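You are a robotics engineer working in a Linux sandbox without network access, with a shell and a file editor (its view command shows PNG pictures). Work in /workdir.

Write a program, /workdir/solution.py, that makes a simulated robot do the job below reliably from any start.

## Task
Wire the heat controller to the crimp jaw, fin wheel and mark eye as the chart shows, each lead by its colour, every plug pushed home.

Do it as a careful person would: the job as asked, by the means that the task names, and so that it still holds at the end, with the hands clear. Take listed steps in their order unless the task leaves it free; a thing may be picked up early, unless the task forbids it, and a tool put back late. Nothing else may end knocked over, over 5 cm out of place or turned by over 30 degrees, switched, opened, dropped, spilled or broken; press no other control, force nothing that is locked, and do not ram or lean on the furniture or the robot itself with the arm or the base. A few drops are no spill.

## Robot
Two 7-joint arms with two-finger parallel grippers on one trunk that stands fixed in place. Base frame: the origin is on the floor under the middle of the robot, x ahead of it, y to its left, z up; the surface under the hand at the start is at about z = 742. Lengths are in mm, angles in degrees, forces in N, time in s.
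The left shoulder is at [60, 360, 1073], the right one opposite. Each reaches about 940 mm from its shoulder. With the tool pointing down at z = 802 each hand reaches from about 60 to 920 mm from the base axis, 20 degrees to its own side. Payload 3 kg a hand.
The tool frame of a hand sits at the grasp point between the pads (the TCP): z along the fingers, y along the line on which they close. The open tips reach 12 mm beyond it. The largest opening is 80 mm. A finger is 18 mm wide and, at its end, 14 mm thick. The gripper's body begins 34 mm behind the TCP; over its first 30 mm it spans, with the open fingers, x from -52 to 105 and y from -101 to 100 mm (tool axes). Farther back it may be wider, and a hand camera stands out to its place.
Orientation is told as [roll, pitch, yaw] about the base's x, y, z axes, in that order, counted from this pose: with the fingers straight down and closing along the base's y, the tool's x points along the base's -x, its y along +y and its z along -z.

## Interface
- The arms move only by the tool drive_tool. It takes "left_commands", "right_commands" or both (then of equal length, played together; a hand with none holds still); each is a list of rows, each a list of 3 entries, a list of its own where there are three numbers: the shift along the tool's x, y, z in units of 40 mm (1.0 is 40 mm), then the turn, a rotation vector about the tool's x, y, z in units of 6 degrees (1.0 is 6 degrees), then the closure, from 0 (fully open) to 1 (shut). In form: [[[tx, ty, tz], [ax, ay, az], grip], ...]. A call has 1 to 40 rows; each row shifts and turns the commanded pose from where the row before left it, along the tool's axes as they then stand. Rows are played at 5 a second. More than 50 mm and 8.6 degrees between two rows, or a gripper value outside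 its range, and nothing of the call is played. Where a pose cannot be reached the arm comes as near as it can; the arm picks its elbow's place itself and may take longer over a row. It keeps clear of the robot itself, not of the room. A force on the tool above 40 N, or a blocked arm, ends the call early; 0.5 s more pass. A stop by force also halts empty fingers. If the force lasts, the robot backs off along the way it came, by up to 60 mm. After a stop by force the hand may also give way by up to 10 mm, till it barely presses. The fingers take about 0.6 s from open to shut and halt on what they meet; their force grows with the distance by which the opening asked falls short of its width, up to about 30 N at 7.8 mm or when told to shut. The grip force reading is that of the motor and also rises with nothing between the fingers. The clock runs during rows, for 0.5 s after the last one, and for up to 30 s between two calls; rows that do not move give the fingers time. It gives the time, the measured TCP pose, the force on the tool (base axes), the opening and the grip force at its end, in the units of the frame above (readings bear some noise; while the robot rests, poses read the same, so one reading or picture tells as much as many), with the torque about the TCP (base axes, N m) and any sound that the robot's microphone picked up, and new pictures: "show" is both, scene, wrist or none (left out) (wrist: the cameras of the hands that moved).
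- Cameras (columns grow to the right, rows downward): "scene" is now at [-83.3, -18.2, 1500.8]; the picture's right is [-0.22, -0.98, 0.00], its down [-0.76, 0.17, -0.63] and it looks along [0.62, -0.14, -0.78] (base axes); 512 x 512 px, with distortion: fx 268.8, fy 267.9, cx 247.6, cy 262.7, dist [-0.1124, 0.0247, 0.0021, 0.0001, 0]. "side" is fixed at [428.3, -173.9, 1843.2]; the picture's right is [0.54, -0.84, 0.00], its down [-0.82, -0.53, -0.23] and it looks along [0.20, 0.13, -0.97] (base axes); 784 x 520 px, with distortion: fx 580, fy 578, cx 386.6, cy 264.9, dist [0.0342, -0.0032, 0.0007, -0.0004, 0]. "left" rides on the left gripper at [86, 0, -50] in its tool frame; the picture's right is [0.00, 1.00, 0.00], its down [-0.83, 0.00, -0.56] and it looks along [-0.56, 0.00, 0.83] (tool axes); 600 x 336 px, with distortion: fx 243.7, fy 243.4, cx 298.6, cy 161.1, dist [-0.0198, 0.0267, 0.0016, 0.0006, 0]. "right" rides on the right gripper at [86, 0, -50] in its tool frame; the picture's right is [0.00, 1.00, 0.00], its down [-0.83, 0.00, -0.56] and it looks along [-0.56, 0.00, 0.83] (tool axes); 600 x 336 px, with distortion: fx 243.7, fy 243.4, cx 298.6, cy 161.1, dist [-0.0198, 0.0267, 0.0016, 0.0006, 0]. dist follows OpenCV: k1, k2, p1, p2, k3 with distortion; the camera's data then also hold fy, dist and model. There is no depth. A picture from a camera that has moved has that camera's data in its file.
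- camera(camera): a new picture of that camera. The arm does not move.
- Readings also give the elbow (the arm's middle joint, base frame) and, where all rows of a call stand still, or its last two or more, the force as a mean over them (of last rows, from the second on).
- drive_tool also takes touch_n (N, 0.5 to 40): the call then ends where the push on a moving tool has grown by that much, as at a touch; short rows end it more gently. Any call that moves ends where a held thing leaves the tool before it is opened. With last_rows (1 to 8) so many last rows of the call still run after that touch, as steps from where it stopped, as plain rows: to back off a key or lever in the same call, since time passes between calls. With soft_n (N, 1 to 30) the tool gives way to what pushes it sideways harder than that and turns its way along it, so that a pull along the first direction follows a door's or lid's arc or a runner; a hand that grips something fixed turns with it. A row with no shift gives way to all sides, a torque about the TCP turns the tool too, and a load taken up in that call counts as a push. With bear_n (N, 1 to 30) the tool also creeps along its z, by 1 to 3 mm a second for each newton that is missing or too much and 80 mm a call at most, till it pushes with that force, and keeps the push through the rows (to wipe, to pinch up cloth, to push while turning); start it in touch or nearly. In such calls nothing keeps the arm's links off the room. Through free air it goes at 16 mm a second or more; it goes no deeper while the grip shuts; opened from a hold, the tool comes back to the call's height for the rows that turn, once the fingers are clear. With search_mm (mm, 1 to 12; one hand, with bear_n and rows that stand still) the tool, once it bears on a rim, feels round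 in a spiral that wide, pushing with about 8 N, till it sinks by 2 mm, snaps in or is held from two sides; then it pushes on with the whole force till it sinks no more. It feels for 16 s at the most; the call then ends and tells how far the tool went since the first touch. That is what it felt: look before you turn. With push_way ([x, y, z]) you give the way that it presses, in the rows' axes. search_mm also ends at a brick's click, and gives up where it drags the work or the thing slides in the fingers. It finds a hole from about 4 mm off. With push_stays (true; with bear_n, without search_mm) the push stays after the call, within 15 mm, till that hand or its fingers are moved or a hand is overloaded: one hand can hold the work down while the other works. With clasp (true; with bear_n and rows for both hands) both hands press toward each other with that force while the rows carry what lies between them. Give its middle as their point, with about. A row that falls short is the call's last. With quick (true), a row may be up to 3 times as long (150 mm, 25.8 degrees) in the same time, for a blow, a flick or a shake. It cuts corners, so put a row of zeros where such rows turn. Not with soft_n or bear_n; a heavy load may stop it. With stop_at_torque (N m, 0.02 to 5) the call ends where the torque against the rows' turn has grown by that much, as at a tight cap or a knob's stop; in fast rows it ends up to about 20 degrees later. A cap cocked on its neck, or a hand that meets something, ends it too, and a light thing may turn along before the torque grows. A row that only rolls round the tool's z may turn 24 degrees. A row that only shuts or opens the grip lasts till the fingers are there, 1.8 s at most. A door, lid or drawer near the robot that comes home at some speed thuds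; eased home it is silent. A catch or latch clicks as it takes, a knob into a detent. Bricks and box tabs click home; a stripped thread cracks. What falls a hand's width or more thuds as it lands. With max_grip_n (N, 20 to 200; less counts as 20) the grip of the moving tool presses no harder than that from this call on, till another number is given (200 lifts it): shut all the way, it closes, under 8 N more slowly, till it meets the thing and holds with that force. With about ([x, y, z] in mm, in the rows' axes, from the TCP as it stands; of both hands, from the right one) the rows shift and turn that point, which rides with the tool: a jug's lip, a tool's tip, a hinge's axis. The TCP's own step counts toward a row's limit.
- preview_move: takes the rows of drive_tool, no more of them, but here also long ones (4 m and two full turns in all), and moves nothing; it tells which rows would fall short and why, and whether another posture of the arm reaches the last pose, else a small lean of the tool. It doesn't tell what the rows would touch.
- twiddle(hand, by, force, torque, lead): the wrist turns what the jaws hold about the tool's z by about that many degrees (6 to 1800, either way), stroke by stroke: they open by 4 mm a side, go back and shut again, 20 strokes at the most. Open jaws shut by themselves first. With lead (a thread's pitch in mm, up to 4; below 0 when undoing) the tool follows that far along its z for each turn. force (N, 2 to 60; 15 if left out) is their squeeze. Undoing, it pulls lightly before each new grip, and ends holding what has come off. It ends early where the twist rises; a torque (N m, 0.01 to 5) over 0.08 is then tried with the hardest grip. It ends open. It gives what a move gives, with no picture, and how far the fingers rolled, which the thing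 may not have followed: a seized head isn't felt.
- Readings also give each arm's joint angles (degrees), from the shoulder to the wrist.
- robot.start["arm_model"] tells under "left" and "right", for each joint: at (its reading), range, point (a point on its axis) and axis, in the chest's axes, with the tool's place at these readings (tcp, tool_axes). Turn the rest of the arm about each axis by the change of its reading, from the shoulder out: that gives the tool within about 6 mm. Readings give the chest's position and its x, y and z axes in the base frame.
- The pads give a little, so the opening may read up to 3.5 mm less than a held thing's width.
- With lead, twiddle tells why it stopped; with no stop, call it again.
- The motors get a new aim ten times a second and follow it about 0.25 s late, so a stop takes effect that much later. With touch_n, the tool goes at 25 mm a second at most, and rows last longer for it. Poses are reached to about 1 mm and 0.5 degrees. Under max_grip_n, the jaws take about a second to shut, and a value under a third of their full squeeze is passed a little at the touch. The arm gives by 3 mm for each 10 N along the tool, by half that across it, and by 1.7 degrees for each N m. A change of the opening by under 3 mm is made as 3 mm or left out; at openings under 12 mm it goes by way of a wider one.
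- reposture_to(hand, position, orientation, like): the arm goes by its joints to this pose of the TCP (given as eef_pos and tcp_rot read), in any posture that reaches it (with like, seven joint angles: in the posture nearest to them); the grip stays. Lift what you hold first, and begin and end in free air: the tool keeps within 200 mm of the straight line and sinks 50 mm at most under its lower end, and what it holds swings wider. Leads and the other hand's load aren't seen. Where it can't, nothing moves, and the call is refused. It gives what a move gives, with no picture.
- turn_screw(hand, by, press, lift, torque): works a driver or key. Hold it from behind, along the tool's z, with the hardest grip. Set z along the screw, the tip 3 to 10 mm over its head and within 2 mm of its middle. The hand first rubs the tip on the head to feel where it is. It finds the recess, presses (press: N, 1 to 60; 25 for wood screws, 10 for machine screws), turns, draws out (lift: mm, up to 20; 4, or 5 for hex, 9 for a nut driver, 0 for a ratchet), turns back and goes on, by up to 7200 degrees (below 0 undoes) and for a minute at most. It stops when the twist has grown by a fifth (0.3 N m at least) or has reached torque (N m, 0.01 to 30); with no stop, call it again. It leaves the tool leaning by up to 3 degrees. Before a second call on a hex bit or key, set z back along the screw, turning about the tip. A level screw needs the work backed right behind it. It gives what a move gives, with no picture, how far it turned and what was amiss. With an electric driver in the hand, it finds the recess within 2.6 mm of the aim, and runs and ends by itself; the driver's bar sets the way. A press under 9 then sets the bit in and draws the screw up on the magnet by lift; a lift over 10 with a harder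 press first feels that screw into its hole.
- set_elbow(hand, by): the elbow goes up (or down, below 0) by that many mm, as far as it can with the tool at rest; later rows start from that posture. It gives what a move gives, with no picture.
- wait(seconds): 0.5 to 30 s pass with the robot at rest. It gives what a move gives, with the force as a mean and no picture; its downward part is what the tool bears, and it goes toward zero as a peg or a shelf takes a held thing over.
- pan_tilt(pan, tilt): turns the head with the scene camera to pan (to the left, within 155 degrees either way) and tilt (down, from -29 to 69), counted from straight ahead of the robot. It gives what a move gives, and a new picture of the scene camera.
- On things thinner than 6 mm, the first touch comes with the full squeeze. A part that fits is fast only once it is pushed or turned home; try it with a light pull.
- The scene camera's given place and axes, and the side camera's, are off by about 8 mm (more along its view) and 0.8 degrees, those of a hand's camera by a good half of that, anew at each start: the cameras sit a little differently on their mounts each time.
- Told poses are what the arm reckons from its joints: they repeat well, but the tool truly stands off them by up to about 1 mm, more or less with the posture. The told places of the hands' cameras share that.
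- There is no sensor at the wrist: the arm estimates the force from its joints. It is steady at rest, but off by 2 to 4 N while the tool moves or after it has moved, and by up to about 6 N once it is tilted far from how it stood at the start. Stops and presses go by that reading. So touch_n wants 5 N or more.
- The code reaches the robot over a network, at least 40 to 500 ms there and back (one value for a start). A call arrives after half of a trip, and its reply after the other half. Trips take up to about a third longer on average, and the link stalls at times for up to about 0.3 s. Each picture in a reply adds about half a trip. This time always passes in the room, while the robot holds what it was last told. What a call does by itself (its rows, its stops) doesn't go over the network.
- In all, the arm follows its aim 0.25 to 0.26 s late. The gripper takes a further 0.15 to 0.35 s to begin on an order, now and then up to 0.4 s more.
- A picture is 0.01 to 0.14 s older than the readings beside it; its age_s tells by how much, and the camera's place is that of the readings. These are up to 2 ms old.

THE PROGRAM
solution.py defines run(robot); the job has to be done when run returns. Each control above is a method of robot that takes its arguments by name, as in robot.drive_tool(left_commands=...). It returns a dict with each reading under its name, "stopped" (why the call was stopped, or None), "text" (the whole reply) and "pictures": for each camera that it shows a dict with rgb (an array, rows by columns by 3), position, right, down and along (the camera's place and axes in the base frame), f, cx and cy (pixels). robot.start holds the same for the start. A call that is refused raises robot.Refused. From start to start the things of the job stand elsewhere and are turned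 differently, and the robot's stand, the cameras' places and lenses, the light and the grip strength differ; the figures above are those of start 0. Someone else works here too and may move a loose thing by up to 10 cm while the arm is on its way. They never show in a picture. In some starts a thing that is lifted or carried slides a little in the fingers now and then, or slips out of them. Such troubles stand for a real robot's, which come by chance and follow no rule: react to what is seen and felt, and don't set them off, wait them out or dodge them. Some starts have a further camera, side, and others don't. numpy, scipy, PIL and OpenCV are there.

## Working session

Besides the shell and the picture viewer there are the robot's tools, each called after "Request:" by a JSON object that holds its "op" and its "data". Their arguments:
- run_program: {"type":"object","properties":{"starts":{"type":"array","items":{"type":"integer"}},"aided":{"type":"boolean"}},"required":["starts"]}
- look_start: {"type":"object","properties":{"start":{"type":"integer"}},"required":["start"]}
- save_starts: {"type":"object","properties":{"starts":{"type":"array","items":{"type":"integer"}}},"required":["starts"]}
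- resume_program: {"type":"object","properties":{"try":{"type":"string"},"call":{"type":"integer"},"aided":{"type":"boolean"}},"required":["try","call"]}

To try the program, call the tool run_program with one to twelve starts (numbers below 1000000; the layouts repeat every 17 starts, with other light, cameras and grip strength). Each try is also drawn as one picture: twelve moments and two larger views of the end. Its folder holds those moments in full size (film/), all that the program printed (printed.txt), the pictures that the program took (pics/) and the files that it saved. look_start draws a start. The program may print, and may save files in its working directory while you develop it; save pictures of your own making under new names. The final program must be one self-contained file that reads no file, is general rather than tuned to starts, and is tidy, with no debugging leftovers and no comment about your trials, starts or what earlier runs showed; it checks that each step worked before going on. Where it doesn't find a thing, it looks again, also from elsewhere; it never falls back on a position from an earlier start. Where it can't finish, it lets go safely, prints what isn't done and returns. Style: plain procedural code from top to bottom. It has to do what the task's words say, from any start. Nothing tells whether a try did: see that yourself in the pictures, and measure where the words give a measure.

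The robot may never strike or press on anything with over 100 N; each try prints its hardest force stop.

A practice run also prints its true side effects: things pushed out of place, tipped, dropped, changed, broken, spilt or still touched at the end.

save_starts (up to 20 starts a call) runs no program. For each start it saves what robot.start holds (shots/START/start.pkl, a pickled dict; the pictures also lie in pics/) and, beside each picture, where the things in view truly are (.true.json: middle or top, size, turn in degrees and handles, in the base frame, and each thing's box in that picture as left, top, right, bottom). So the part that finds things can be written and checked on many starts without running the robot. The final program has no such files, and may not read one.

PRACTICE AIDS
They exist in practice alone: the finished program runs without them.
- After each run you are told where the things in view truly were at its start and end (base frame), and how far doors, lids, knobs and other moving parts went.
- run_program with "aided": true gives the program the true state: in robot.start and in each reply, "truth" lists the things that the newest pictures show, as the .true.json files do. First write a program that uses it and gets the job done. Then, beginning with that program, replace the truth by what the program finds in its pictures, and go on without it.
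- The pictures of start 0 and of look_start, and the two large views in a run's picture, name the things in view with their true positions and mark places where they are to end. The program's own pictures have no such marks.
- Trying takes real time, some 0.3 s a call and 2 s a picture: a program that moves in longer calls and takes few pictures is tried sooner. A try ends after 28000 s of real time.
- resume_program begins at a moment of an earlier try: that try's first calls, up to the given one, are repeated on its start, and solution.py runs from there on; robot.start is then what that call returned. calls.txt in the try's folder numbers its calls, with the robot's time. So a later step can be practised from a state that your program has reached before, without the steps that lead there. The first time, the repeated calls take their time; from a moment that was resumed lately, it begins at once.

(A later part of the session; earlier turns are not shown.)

View /workdir/dev/m1.png

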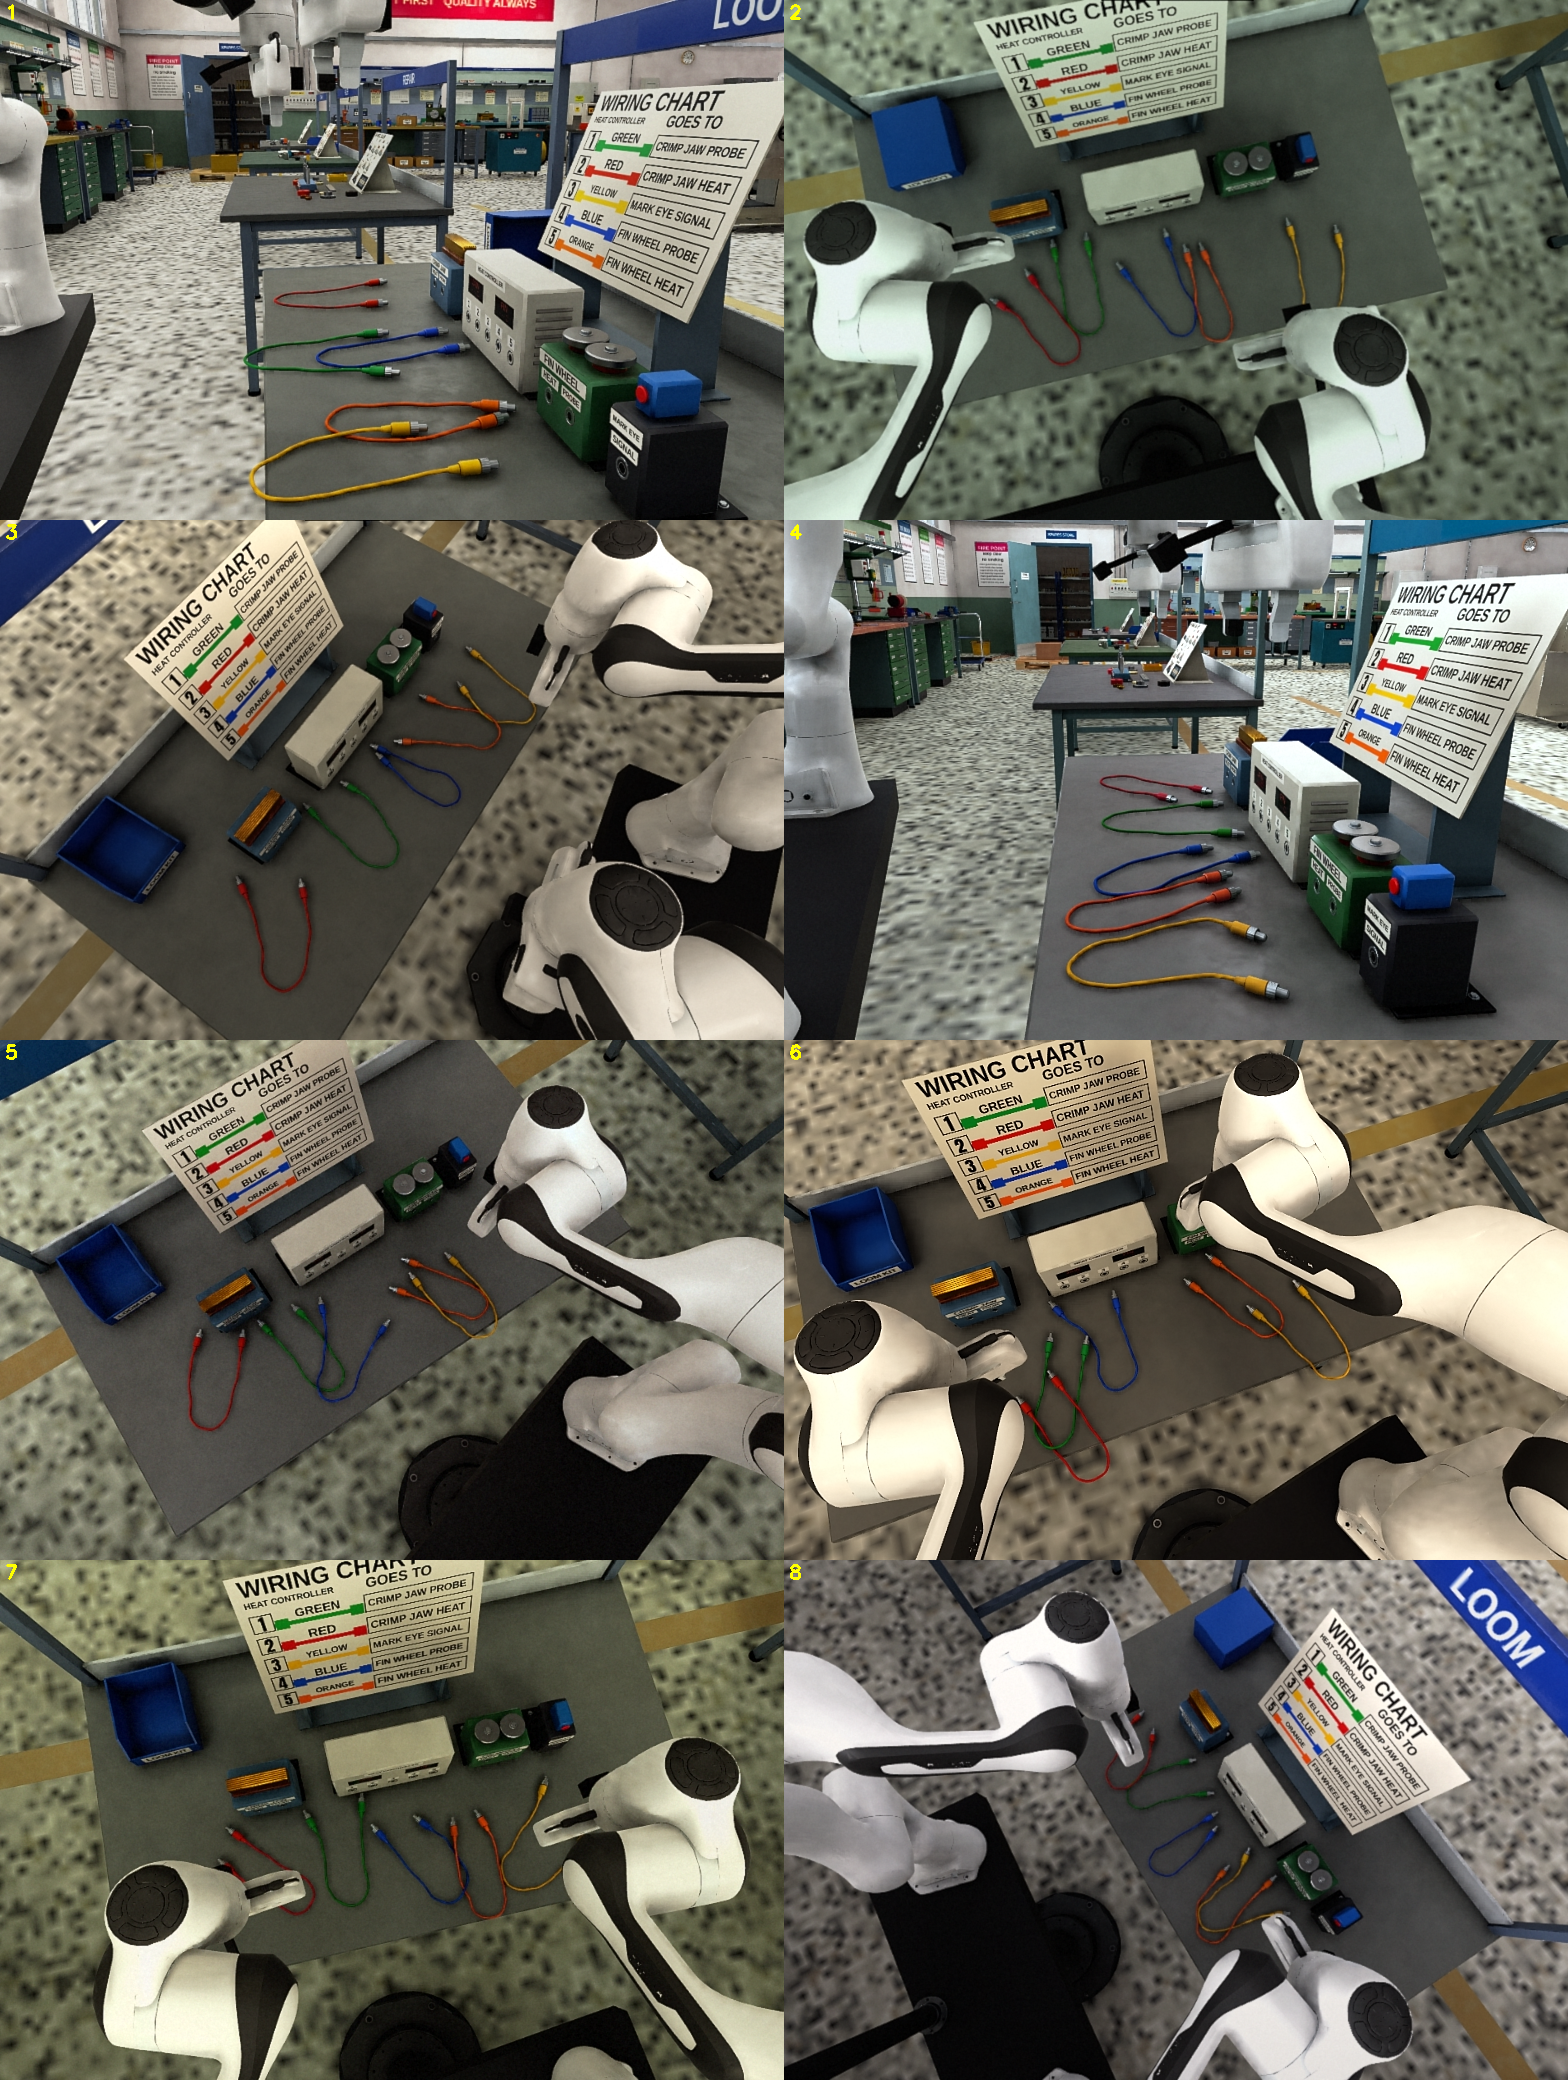

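View /workdir/dev/m2.png

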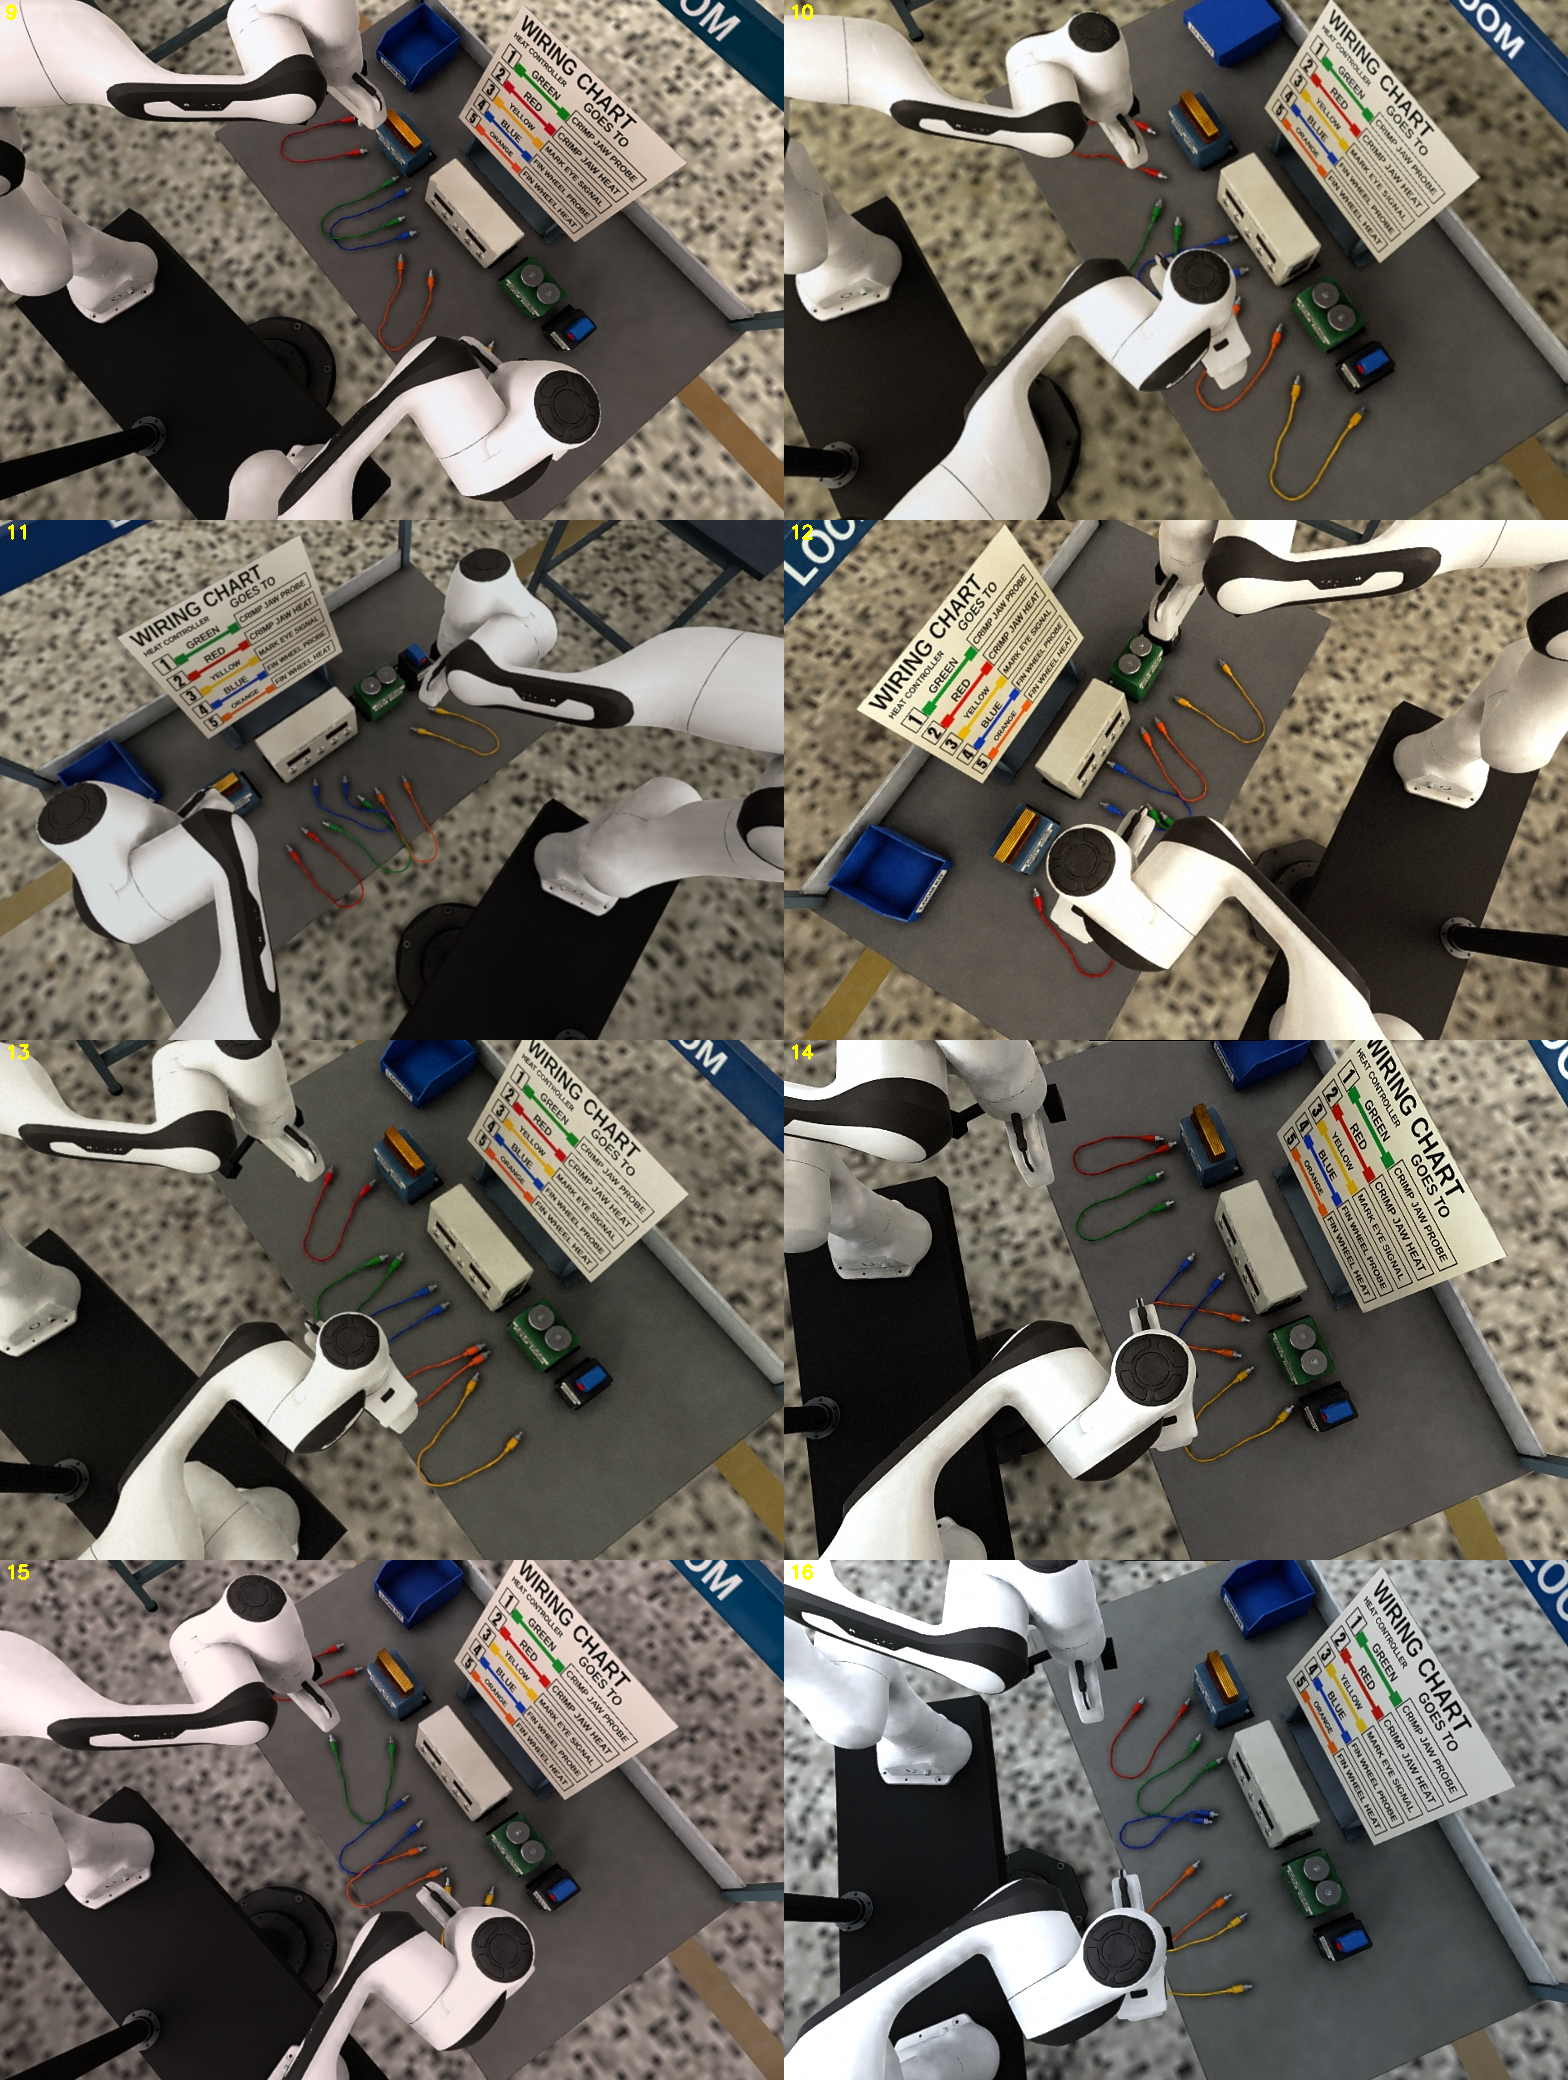

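View /workdir/dev/m3.png

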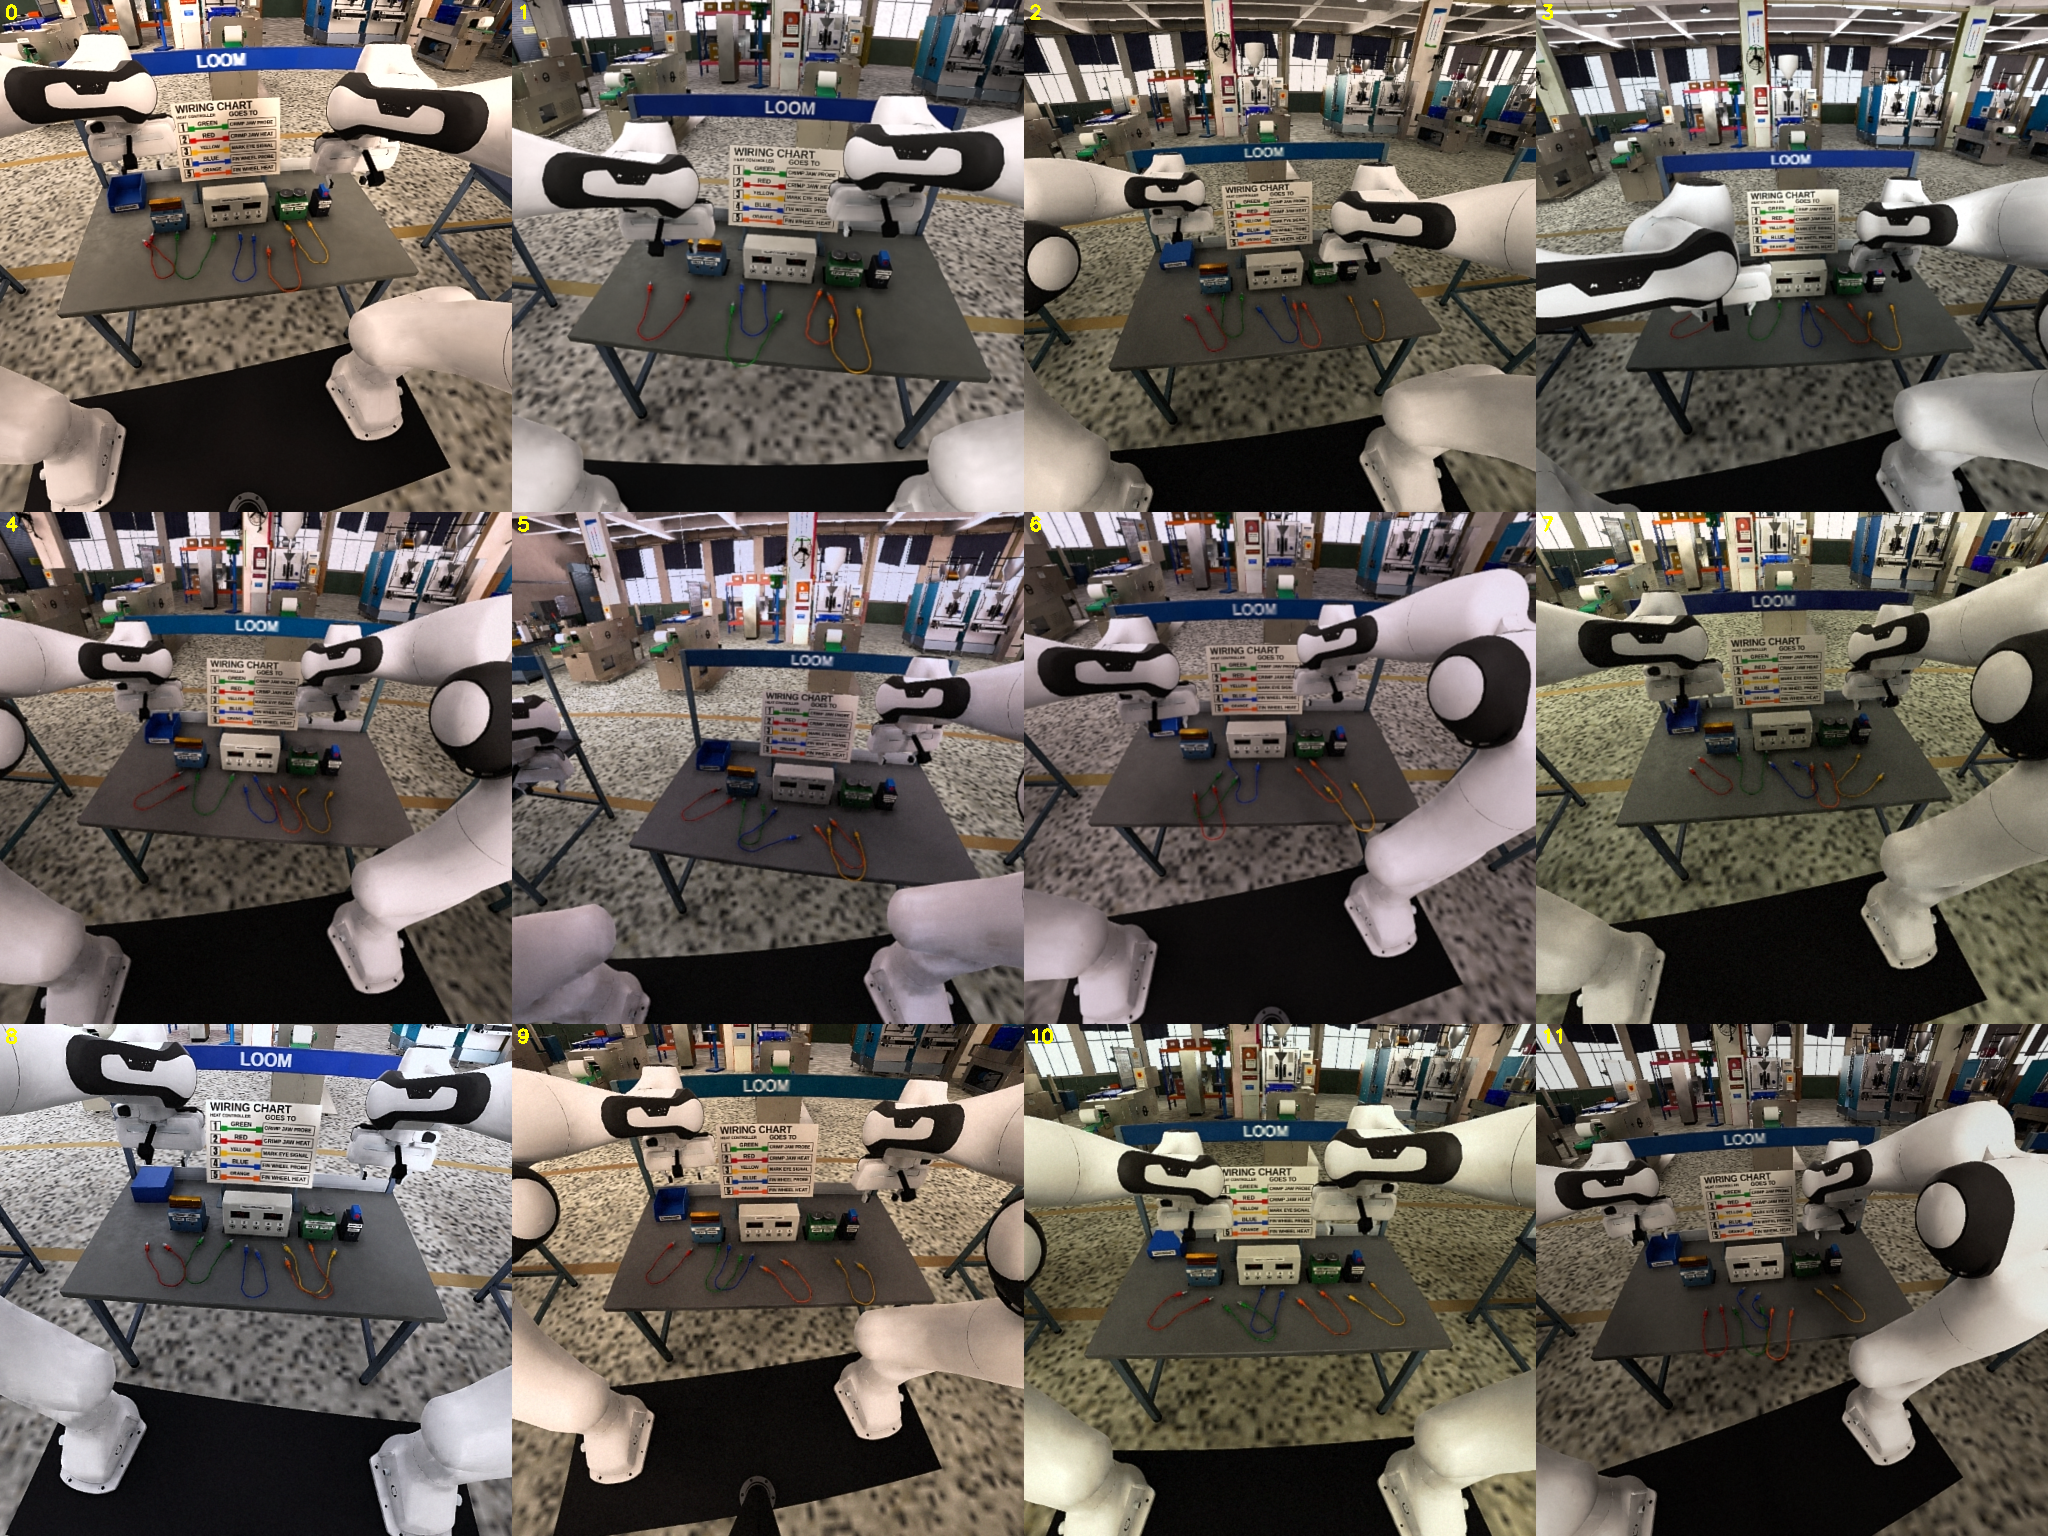

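```bash
cd /workdir/dev; python3 -c "
import cv2
im=cv2.imread('../shots/1/pics/000_side.png')
cv2.imwrite('z.png',cv2.resize(im[220:520,340:760],None,fx=3,fy=3,interpolation=cv2.INTER_CUBIC))
"
python3 - <<'E'
import json,pickle,numpy as np
for s in range(17):
    st=pickle.load(open(f'../shots/{s}/start.pkl','rb'))
    P={}
    for c in st['pictures']:
        t=json.load(open(f'../shots/{s}/pics/000_{c}.true.json'))
        for th in t['things']:
            if 'plug' in th['name']: P[(th['name'][0],)+tuple(int(v) for v in th['centre'])]=(th['yaw'],th['tilt'])
            elif 'lead' not in th['name']: print(th)
    print(s,st['left_eef_pos'],st['right_eef_pos'],st['left_tcp_rot'],st['right_tcp_rot'],st['head pan, tilt'],round(st['pictures']['left']['f']),st['pictures']['left']['rgb'].shape, round(st['pictures']['scene']['f']))
    print('   ',' '.join(f'{k[0]}({k[1]},{k[2]},{k[3]},{v[0]+90:.0f})' for k,v in sorted(P.items())))
E
```

```text
0 [569.3, 117.9, 1150.6] [407.9, -367.9, 1143.9] [0.0, 0.0, 0.0] [0.0, 0.1, -0.1] [-12.8, 50.9] 244 (336, 600, 3) 269
    b(646,-201,749,-13) b(667,-151,749,-8) g(687,-47,749,-19) g(725,96,749,-5) o(569,-240,749,-14) o(598,-347,749,-13) r(710,219,749,30) r(738,198,749,-11) y(682,-351,749,12) y(683,-449,749,3)
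1 [502.1, 194.7, 1096.9] [505.6, -247.7, 1141.7] [0.0, 0.0, 0.0] [0.0, 0.0, 0.0] [-0.8, 39.2] 244 (336, 600, 3) 314
    b(741,58,741,2) b(744,-22,741,2) g(607,-70,741,-27) g(642,85,741,-4) o(689,-251,741,9) o(712,-218,741,-27) r(693,244,741,-3) r(741,391,741,11) y(584,-237,741,-13) y(626,-336,741,-6)
2 [668.4, 178.7, 1090.7] [432.1, -309.4, 1107.3] [0.0, 0.0, 0.0] [0.0, 0.0, 0.0] [-8.0, 38.2] 244 (336, 600, 3) 250
    b(643,-54,738,25) b(693,-171,738,3) g(728,16,738,-1) g(729,96,738,-1) o(642,-248,738,10) o(646,-208,738,2) r(632,242,738,46) r(677,160,738,23) y(609,-568,738,-2) y(653,-461,738,2)
3 [333.6, 39.4, 1137.2] [443.3, -394.1, 1086.0] [0.0, 0.0, 0.1] [0.0, 0.0, 0.1] [-11.7, 33.5] 244 (336, 600, 3) 258
    b(695,-242,750,-20) b(716,-265,750,0) g(736,-146,750,-6) g(791,-54,750,-21) o(666,-443,750,-1) o(671,-310,750,24) r(720,112,750,-50) r(842,162,750,-35) y(598,-505,751,-34) y(616,-619,750,-18)
4 [650.1, 178.6, 1104.6] [580.6, -358.5, 1099.1] [0.0, 0.0, 0.0] [0.0, -0.1, -0.1] [-8.6, 43.4] 244 (336, 600, 3) 248
    b(625,-113,752,0) b(682,-164,752,9) g(700,-65,752,-23) g(730,84,752,-11) o(601,-267,752,13) o(612,-213,752,6) r(665,146,752,-57) r(750,174,752,-54) y(554,-462,752,-46) y(587,-358,752,-56)
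5 [443.0, 531.5, 1126.1] [483.0, -439.0, 1121.4] [0.0, 0.0, 0.0] [0.1, 0.1, -0.1] [-4.9, 37.2] 244 (336, 600, 3) 259
    b(546,-175,738,-80) b(692,-115,738,-36) g(723,-70,738,-1) g(758,12,738,-4) o(578,-272,738,20) o(605,-347,738,20) r(778,71,738,-51) r(857,140,738,-61) y(534,-419,738,-4) y(565,-317,738,-13)
6 [527.5, 153.3, 1105.5] [585.7, -328.8, 1091.2] [0.0, 0.0, 0.0] [0.0, 0.0, -0.1] [-12.0, 47.5] 244 (336, 600, 3) 248
    b(672,-119,737,-16) b(722,1,737,14) g(612,-12,738,-37) g(658,52,737,-35) o(617,-287,737,20) o(644,-363,737,20) r(566,153,737,10) r(582,74,737,10) y(486,-491,737,7) y(490,-373,737,17)
7 [584.1, 109.0, 1128.9] [545.2, -424.2, 1089.3] [0.0, 0.0, 0.0] [0.0, -0.1, 0.0] [-12.1, 46.6] 244 (336, 600, 3) 254
    b(672,-225,749,32) b(681,-126,747,23) g(754,-109,747,-19) g(756,10,747,12) o(637,-350,747,12) o(637,-285,747,-15) r(717,210,747,31) r(780,173,747,36) y(528,-547,747,-55) y(661,-506,747,-39)
8 [562.1, 292.4, 1157.8] [637.9, -239.9, 1124.2] [0.0, 0.0, 0.1] [0.0, 0.0, 0.1] [7.2, 50.8] 244 (336, 600, 3) 297
    b(698,71,742,25) b(716,114,742,5) g(737,182,742,-23) g(738,292,742,-14) o(671,-40,742,20) o(769,-124,742,13) r(675,483,742,19) r(684,407,742,54) y(749,-32,742,38) y(752,-210,742,-21)
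9 [639.8, 104.3, 1129.1] [453.3, -446.0, 1128.2] [0.0, 0.0, 0.1] [0.0, 0.1, -0.1] [-9.1, 52.6] 244 (336, 600, 3) 249
    b(631,-94,748,-26) b(710,-2,748,-12) g(638,-46,748,-20) g(709,44,748,-12) o(561,-138,748,43) o(587,-223,748,43) r(708,171,748,-33) r(766,255,748,-38) y(523,-533,748,30) y(556,-448,748,12)
10 [606.7, 168.9, 1097.0] [528.1, -225.2, 1159.9] [0.0, 0.0, -0.1] [0.0, 0.0, 0.0] [-3.1, 41.7] 244 (336, 600, 3) 277
    b(738,-86,744,-16) b(759,-9,744,-16) g(667,134,744,40) g(682,70,744,55) o(691,-153,744,34) o(732,-250,744,37) r(714,213,744,-53) r(756,327,744,-64) y(703,-362,744,43) y(774,-475,744,17)
11 [654.6, 141.4, 1110.9] [510.3, -420.9, 1081.9] [0.0, 0.0, 0.0] [0.0, 0.0, 0.0] [-20.0, 44.5] 244 (336, 600, 3) 246
    b(634,-177,741,-47) b(692,-122,741,-46) g(560,-173,741,-4) g(589,-68,741,13) o(502,-282,741,-31) o(538,-211,741,-25) r(622,-16,741,0) r(623,49,741,-15) y(564,-523,741,24) y(567,-437,741,20)
12 [538.6, 259.3, 1108.4] [662.6, -199.0, 1153.9] [0.0, 0.0, 0.0] [0.0, 0.0, 0.0] [3.9, 45.8] 244 (336, 600, 3) 240
    b(684,131,756,0) b(724,33,756,-1) g(544,90,756,-18) g(587,92,757,-29) o(684,-118,756,-30) o(702,-74,756,-36) r(611,288,756,-29) r(720,401,756,-39) y(614,-346,756,-27) y(668,-205,756,-3)
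13 [551.0, 10.1, 1176.0] [364.9, -364.6, 1150.6] [0.0, 0.0, 0.1] [0.0, 0.0, 0.0] [-19.4, 42.9] 244 (336, 600, 3) 255
    b(644,-311,755,-15) b(657,-260,755,-19) g(634,-128,755,-21) g(660,-164,755,9) o(622,-453,755,-14) o(629,-431,755,-21) r(711,107,755,25) r(751,17,755,3) y(536,-623,755,0) y(569,-478,755,13)
14 [479.1, 277.8, 1168.0] [569.3, -105.8, 1089.5] [0.0, 0.0, 0.0] [0.0, 0.0, 0.0] [5.2, 43.4] 244 (336, 600, 3) 234
    b(687,141,750,37) b(742,80,751,38) g(661,362,750,15) g(667,287,750,10) o(726,-83,750,-23) o(766,-11,750,-28) r(682,459,750,-19) r(709,429,750,11) y(745,-136,750,23) y(807,-240,750,30)
15 [586.4, 201.6, 1082.0] [505.2, -304.9, 1084.3] [0.0, 0.0, 0.1] [0.0, 0.0, 0.0] [1.5, 50.0] 244 (336, 600, 3) 238
    b(624,-91,741,0) b(643,-20,741,-3) g(623,212,741,63) g(729,105,741,51) o(585,-135,741,-25) o(586,-209,741,-20) r(797,329,741,-23) r(807,412,741,-17) y(578,-257,741,42) y(638,-342,741,27)
16 [477.2, 259.7, 1117.3] [486.7, -185.8, 1086.2] [0.0, -0.1, 0.0] [0.0, 0.0, 0.0] [-3.1, 46.3] 244 (336, 600, 3) 310
    b(653,62,755,-17) b(671,78,755,-18) g(678,258,755,50) g(712,198,755,24) o(609,-47,755,34) o(663,-132,755,24) r(555,382,755,48) r(669,358,755,50) y(664,-324,755,0) y(690,-181,755,24)
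```

View /workdir/dev/z.png

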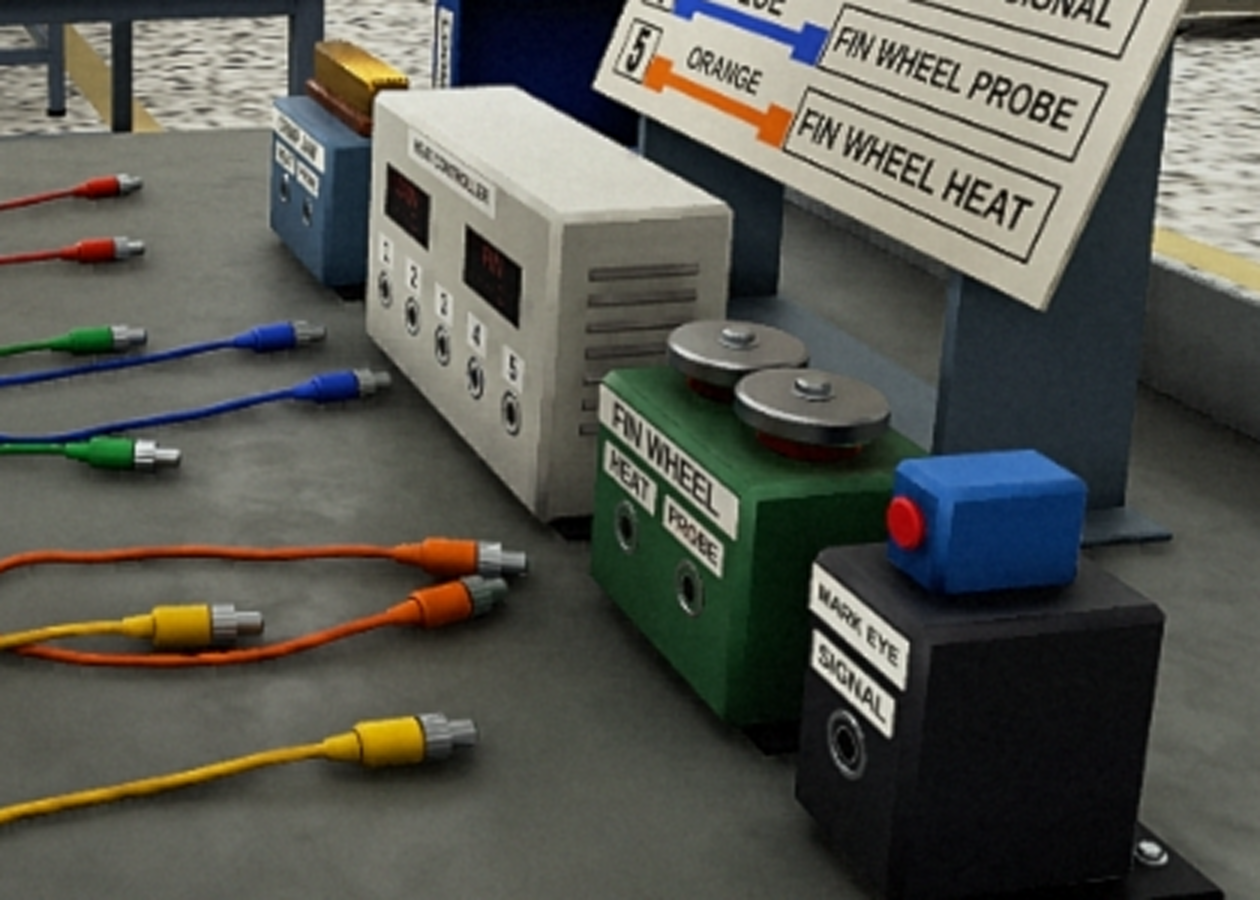

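```bash
cd /workdir/dev; cat > lib0.py <<'E'
import numpy as np, cv2, pickle, time
from scipy.spatial.transform import Rotation as Rot
R0=np.diag([-1.,1.,-1.])
def rot_of(rpy): return Rot.from_euler('xyz',rpy,degrees=True).as_matrix()@R0
def rpy_of(R): return Rot.from_matrix(R@R0).as_euler('xyz',degrees=True)
def Rz(a): return Rot.from_euler('z',a,degrees=True).as_matrix()
def Ry(a): return Rot.from_euler('y',a,degrees=True).as_matrix()
def Rx(a): return Rot.from_euler('x',a,degrees=True).as_matrix()
def natural(yaw,tilt): return Rz(yaw)@Ry(-tilt)@R0
def flipped(yaw,tilt): return Rz(yaw)@Ry(-tilt)@R0@Rz(180)
S={'last':None,'grip':{'left':0.,'right':0.},'log':[]}
def pose(h):
    r=S['last']; return np.array(r[h+'_eef_pos'],float),rot_of(r[h+'_tcp_rot'])
def rows_to(p0,Ra,p1,Rb,g,step=40,astep=7):
    rv=Rot.from_matrix(Ra.T@Rb).as_rotvec(degrees=True)
    n=int(max(1,np.ceil(np.linalg.norm(p1-p0)/step),np.ceil(np.linalg.norm(rv)/astep)))
    rows=[];R=Ra
    for i in range(n):
        rows.append([(R.T@(p1-p0)/n/40).tolist(),(rv/n/6).tolist(),g]); R=R@Rot.from_rotvec(rv/n,degrees=True).as_matrix()
    return rows
def move(robot,h,p,R=None,g=None,step=40,astep=7,**kw):
    p0,Ra=pose(h)
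    if R is None:R=Ra
    if g is not None:S['grip'][h]=g
    rows=rows_to(p0,Ra,np.array(p,float),R,S['grip'][h],step,astep)
    for i in range(0,len(rows),40):
        r=robot.drive_tool(**{h+'_commands':rows[i:i+40]},**kw); S['last']=r
    q,Q=pose(h)
    print(f"t={r['time_s']} move {h} {np.round(p,1)} err {np.round(q-p,1)} {np.degrees(Rot.from_matrix(Q.T@R).magnitude()):.2f} F {r[h+'_contact_force']} open {r[h+'_opening']} J {r[h+'_joint angles']} stop {r['stopped']}")
    return r
def snap(robot,c,tag):
    r=robot.camera(camera=c)
    d=dict(r['pictures'][c]); d['state']={k:v for k,v in S['last'].items() if k not in('pictures',)}; d['tag']=tag; d['cam']=c; d['truth']=r.get('truth')
    S['log'].append(d); pickle.dump(S['log'],open('log.pkl','wb'))
    return d
E
cat > e1.py <<'E'
def run(robot):
    S['last']=robot.start
    # hands look at each other
    Rl=natural(-90,45)
    move(robot,'left',[480,110,1000],natural(-45,20))
    r=move(robot,'left',[480,110,1000],Rl)
    print(r['text']); print(r.keys())
    move(robot,'right',[480,-150,930],natural(0,0))
    r=snap(robot,'left','side view'); 
    move(robot,'right',[480,-150,930],natural(0,0),g=0.825)
    snap(robot,'left','side view shut'); snap(robot,'right','own shut')
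    move(robot,'right',[480,-150,930],natural(90,0))
    snap(robot,'left','back view')
    move(robot,'left',[450,400,1050],natural(0,0))
    move(robot,'right',[650,-250,930],natural(0,30),g=0)
    snap(robot,'right','nat30')
    move(robot,'right',[680,-120,880],natural(0,35),g=0)
    snap(robot,'right','nat35')
    move(robot,'right',[550,-250,950],natural(0,0),g=0)
    move(robot,'right',[550,-250,950],natural(90,0),g=0)
    move(robot,'right',[550,-250,950],natural(179,0),g=0)
    move(robot,'right',[600,-250,900],flipped(0,35),g=0)
    snap(robot,'right','flip35'); snap(robot,'side','flip35'); snap(robot,'scene','flip35')
    move(robot,'right',[650,-130,830],flipped(0,50),g=0)
    snap(robot,'right','flip50')
    move(robot,'right',[650,-350,830],flipped(0,50),g=0)
    snap(robot,'right','flip50')
    r=robot.preview_move(right_commands=[[[0,0,8],[0,0,0],0]]); print(r)
E
cat lib0.py e1.py > ../solution.py
```

```text
(no output)
```

Request:
{"op": "run_program", "data": {"starts": [0], "aided": true}}

```text
start 0: the program ran to its end; ended at 40 s after 26 calls; force stops 0; side effects: none; picture: runs/002_start0/film.png
truly, at the start (base frame, mm): green lead middle [587.0, 57.0, 745.0]; green plug middle [725.0, 96.0, 749.0], turned -95.0 degrees; green plug middle [687.0, -47.0, 749.0], turned -109.0 degrees; red lead middle [610.0, 168.0, 745.0]; red plug middle [710.0, 219.0, 749.0], turned -60.0 degrees; red plug middle [738.0, 198.0, 749.0], turned -101.0 degrees; yellow lead middle [558.0, -414.0, 745.0]; yellow plug middle [682.0, -351.0, 749.0], turned -78.0 degrees; yellow plug middle [683.0, -449.0, 749.0], turned -87.0 degrees; blue lead middle [536.0, -143.0, 745.0]; blue plug middle [667.0, -151.0, 749.0], turned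 -98.0 degrees; blue plug middle [646.0, -201.0, 749.0], turned -103.0 degrees; orange lead middle [461.0, -278.0, 745.0]; orange plug middle [569.0, -240.0, 749.0], turned -104.0 degrees; orange plug middle [598.0, -347.0, 749.0], turned -103.0 degrees
truly, at the end (base frame, mm): green lead middle [587.0, 57.0, 745.0]; green plug middle [725.0, 96.0, 749.0], turned -95.0 degrees; green plug middle [687.0, -47.0, 749.0], turned -109.0 degrees; red lead middle [610.0, 168.0, 745.0]; red plug middle [710.0, 219.0, 749.0], turned -60.0 degrees; red plug middle [738.0, 198.0, 749.0], turned -101.0 degrees; yellow lead middle [558.0, -414.0, 745.0]; yellow plug middle [682.0, -351.0, 749.0], turned -78.0 degrees; yellow plug middle [683.0, -449.0, 749.0], turned -87.0 degrees; blue lead middle [536.0, -143.0, 745.0]; blue plug middle [667.0, -151.0, 749.0], turned -98.0 degrees; blue plug middle [646.0, -201.0, 749.0], turned -103.0 degrees; orange lead middle [461.0, -278.0, 745.0]; orange plug middle [569.0, -240.0, 749.0], turned -104.0 degrees; orange plug middle [598.0, -347.0, 749.0], turned -103.0 degrees
ll short': 'row 1 (row 1: joint 2 at its end (1 is at the shoulder); short by 33.0 mm and 0.0 degrees; no clear posture reaches the last pose from here)', 'truth': [{'name': 'green lead', 'centre': [587.0, 57.0, 745.0], 'corners': [[663.0, -38.0, 749.0], [699.0, 98.0, 749.0], [537.0, 107.0, 744.0], [512.0, 47.0, 744.0]], 'top_z': 749.0}, {'name': 'green plug', 'centre': [725.0, 96.0, 749.0], 'size': [14.0, 14.0, 56.0], 'yaw': -95.0, 'tilt': 90, 'foot_top_z': [742.0, 756.0]}, {'name': 'green plug', 'centre': [687.0, -47.0, 749.0], 'size': [14.0, 14.0, 56.0], 'yaw': -109.0, 'tilt': 90, 'foot_top_z': [742.0, 756.0]}, {'name': 'red lead', 'centre': [610.0, 168.0,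 745.0], 'corners': [[543.0, 120.0, 744.0], [712.0, 202.0, 749.0], [712.0, 202.0, 749.0], [532.0, 170.0, 744.0]], 'top_z': 750.0}, {'name': 'red plug', 'centre': [710.0, 219.0, 749.0], 'size': [14.0, 14.0, 56.0], 'yaw': -60.0, 'tilt': 90, 'foot_top_z': [742.0, 756.0]}, {'name': 'red plug', 'centre': [738.0, 198.0, 749.0], 'size': [14.0, 14.0, 56.0], 'yaw': -101.0, 'tilt': 90, 'foot_top_z': [740.0, 759.0]}, {'name': 'yellow lead', 'centre': [558.0, -414.0, 745.0], 'corners': [[484.0, -444.0, 744.0], [657.0, -450.0, 749.0], [656.0, -356.0, 749.0], [486.0, -389.0, 744.0]], 'top_z': 749.0}, {'name': 'yellow plug', 'centre': [682.0, -351.0, 749.0], 'size': [14.0, 14.0, 56.0], 'yaw': -78.0, 'tilt': 90, 'foot_top_z': [742.0, 756.0]}, {'name': 'yellow plug', 'centre': [683.0, -449.0, 749.0], 'size': [14.0, 14.0, 56.0], 'yaw': -87.0, 'tilt': 90, 'foot_top_z': [742.0, 756.0]}, {'name': 'blue lead', 'centre': [536.0, -143.0, 745.0], 'corners': [[621.0, -195.0, 749.0], [642.0, -147.0, 749.0], [469.0, -96.0, 744.0], [457.0, -135.0, 744.0]], 'top_z': 749.0}, {'name': 'blue plug', 'centre': [667.0, -151.0, 749.0], 'size': [14.0, 14.0, 56.0], 'yaw': -98.0, 'tilt': 90, 'foot_top_z': [742.0, 756.0]}, {'name': 'blue plug', 'centre': [646.0, -201.0, 749.0], 'size': [14.0, 14.0, 56.0], 'yaw': -103.0, 'tilt': 90, 'foot_top_z': [742.0, 756.0]}, {'name': 'orange lead', 'centre': [461.0, -278.0, 745.0], 'corners': [[572.0, -341.0, 749.0], [544.0, -234.0, 749.0], [391.0, -241.0, 744.0], [386.0, -297.0, 744.0]], 'top_z': 749.0}, {'name': 'orange plug', 'centre': [569.0, -240.0, 749.0], 'size': [14.0, 14.0, 56.0], 'yaw': -104.0, 'tilt': 90, 'foot_top_z': [742.0, 756.0]}, {'name': 'orange plug', 'centre': [598.0, -347.0, 749.0], 'size': [14.0, 14.0, 56.0], 'yaw': -103.0, 'tilt': 90, 'foot_top_z': [742.0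, 756.0]}], 'pictures': {}}
```

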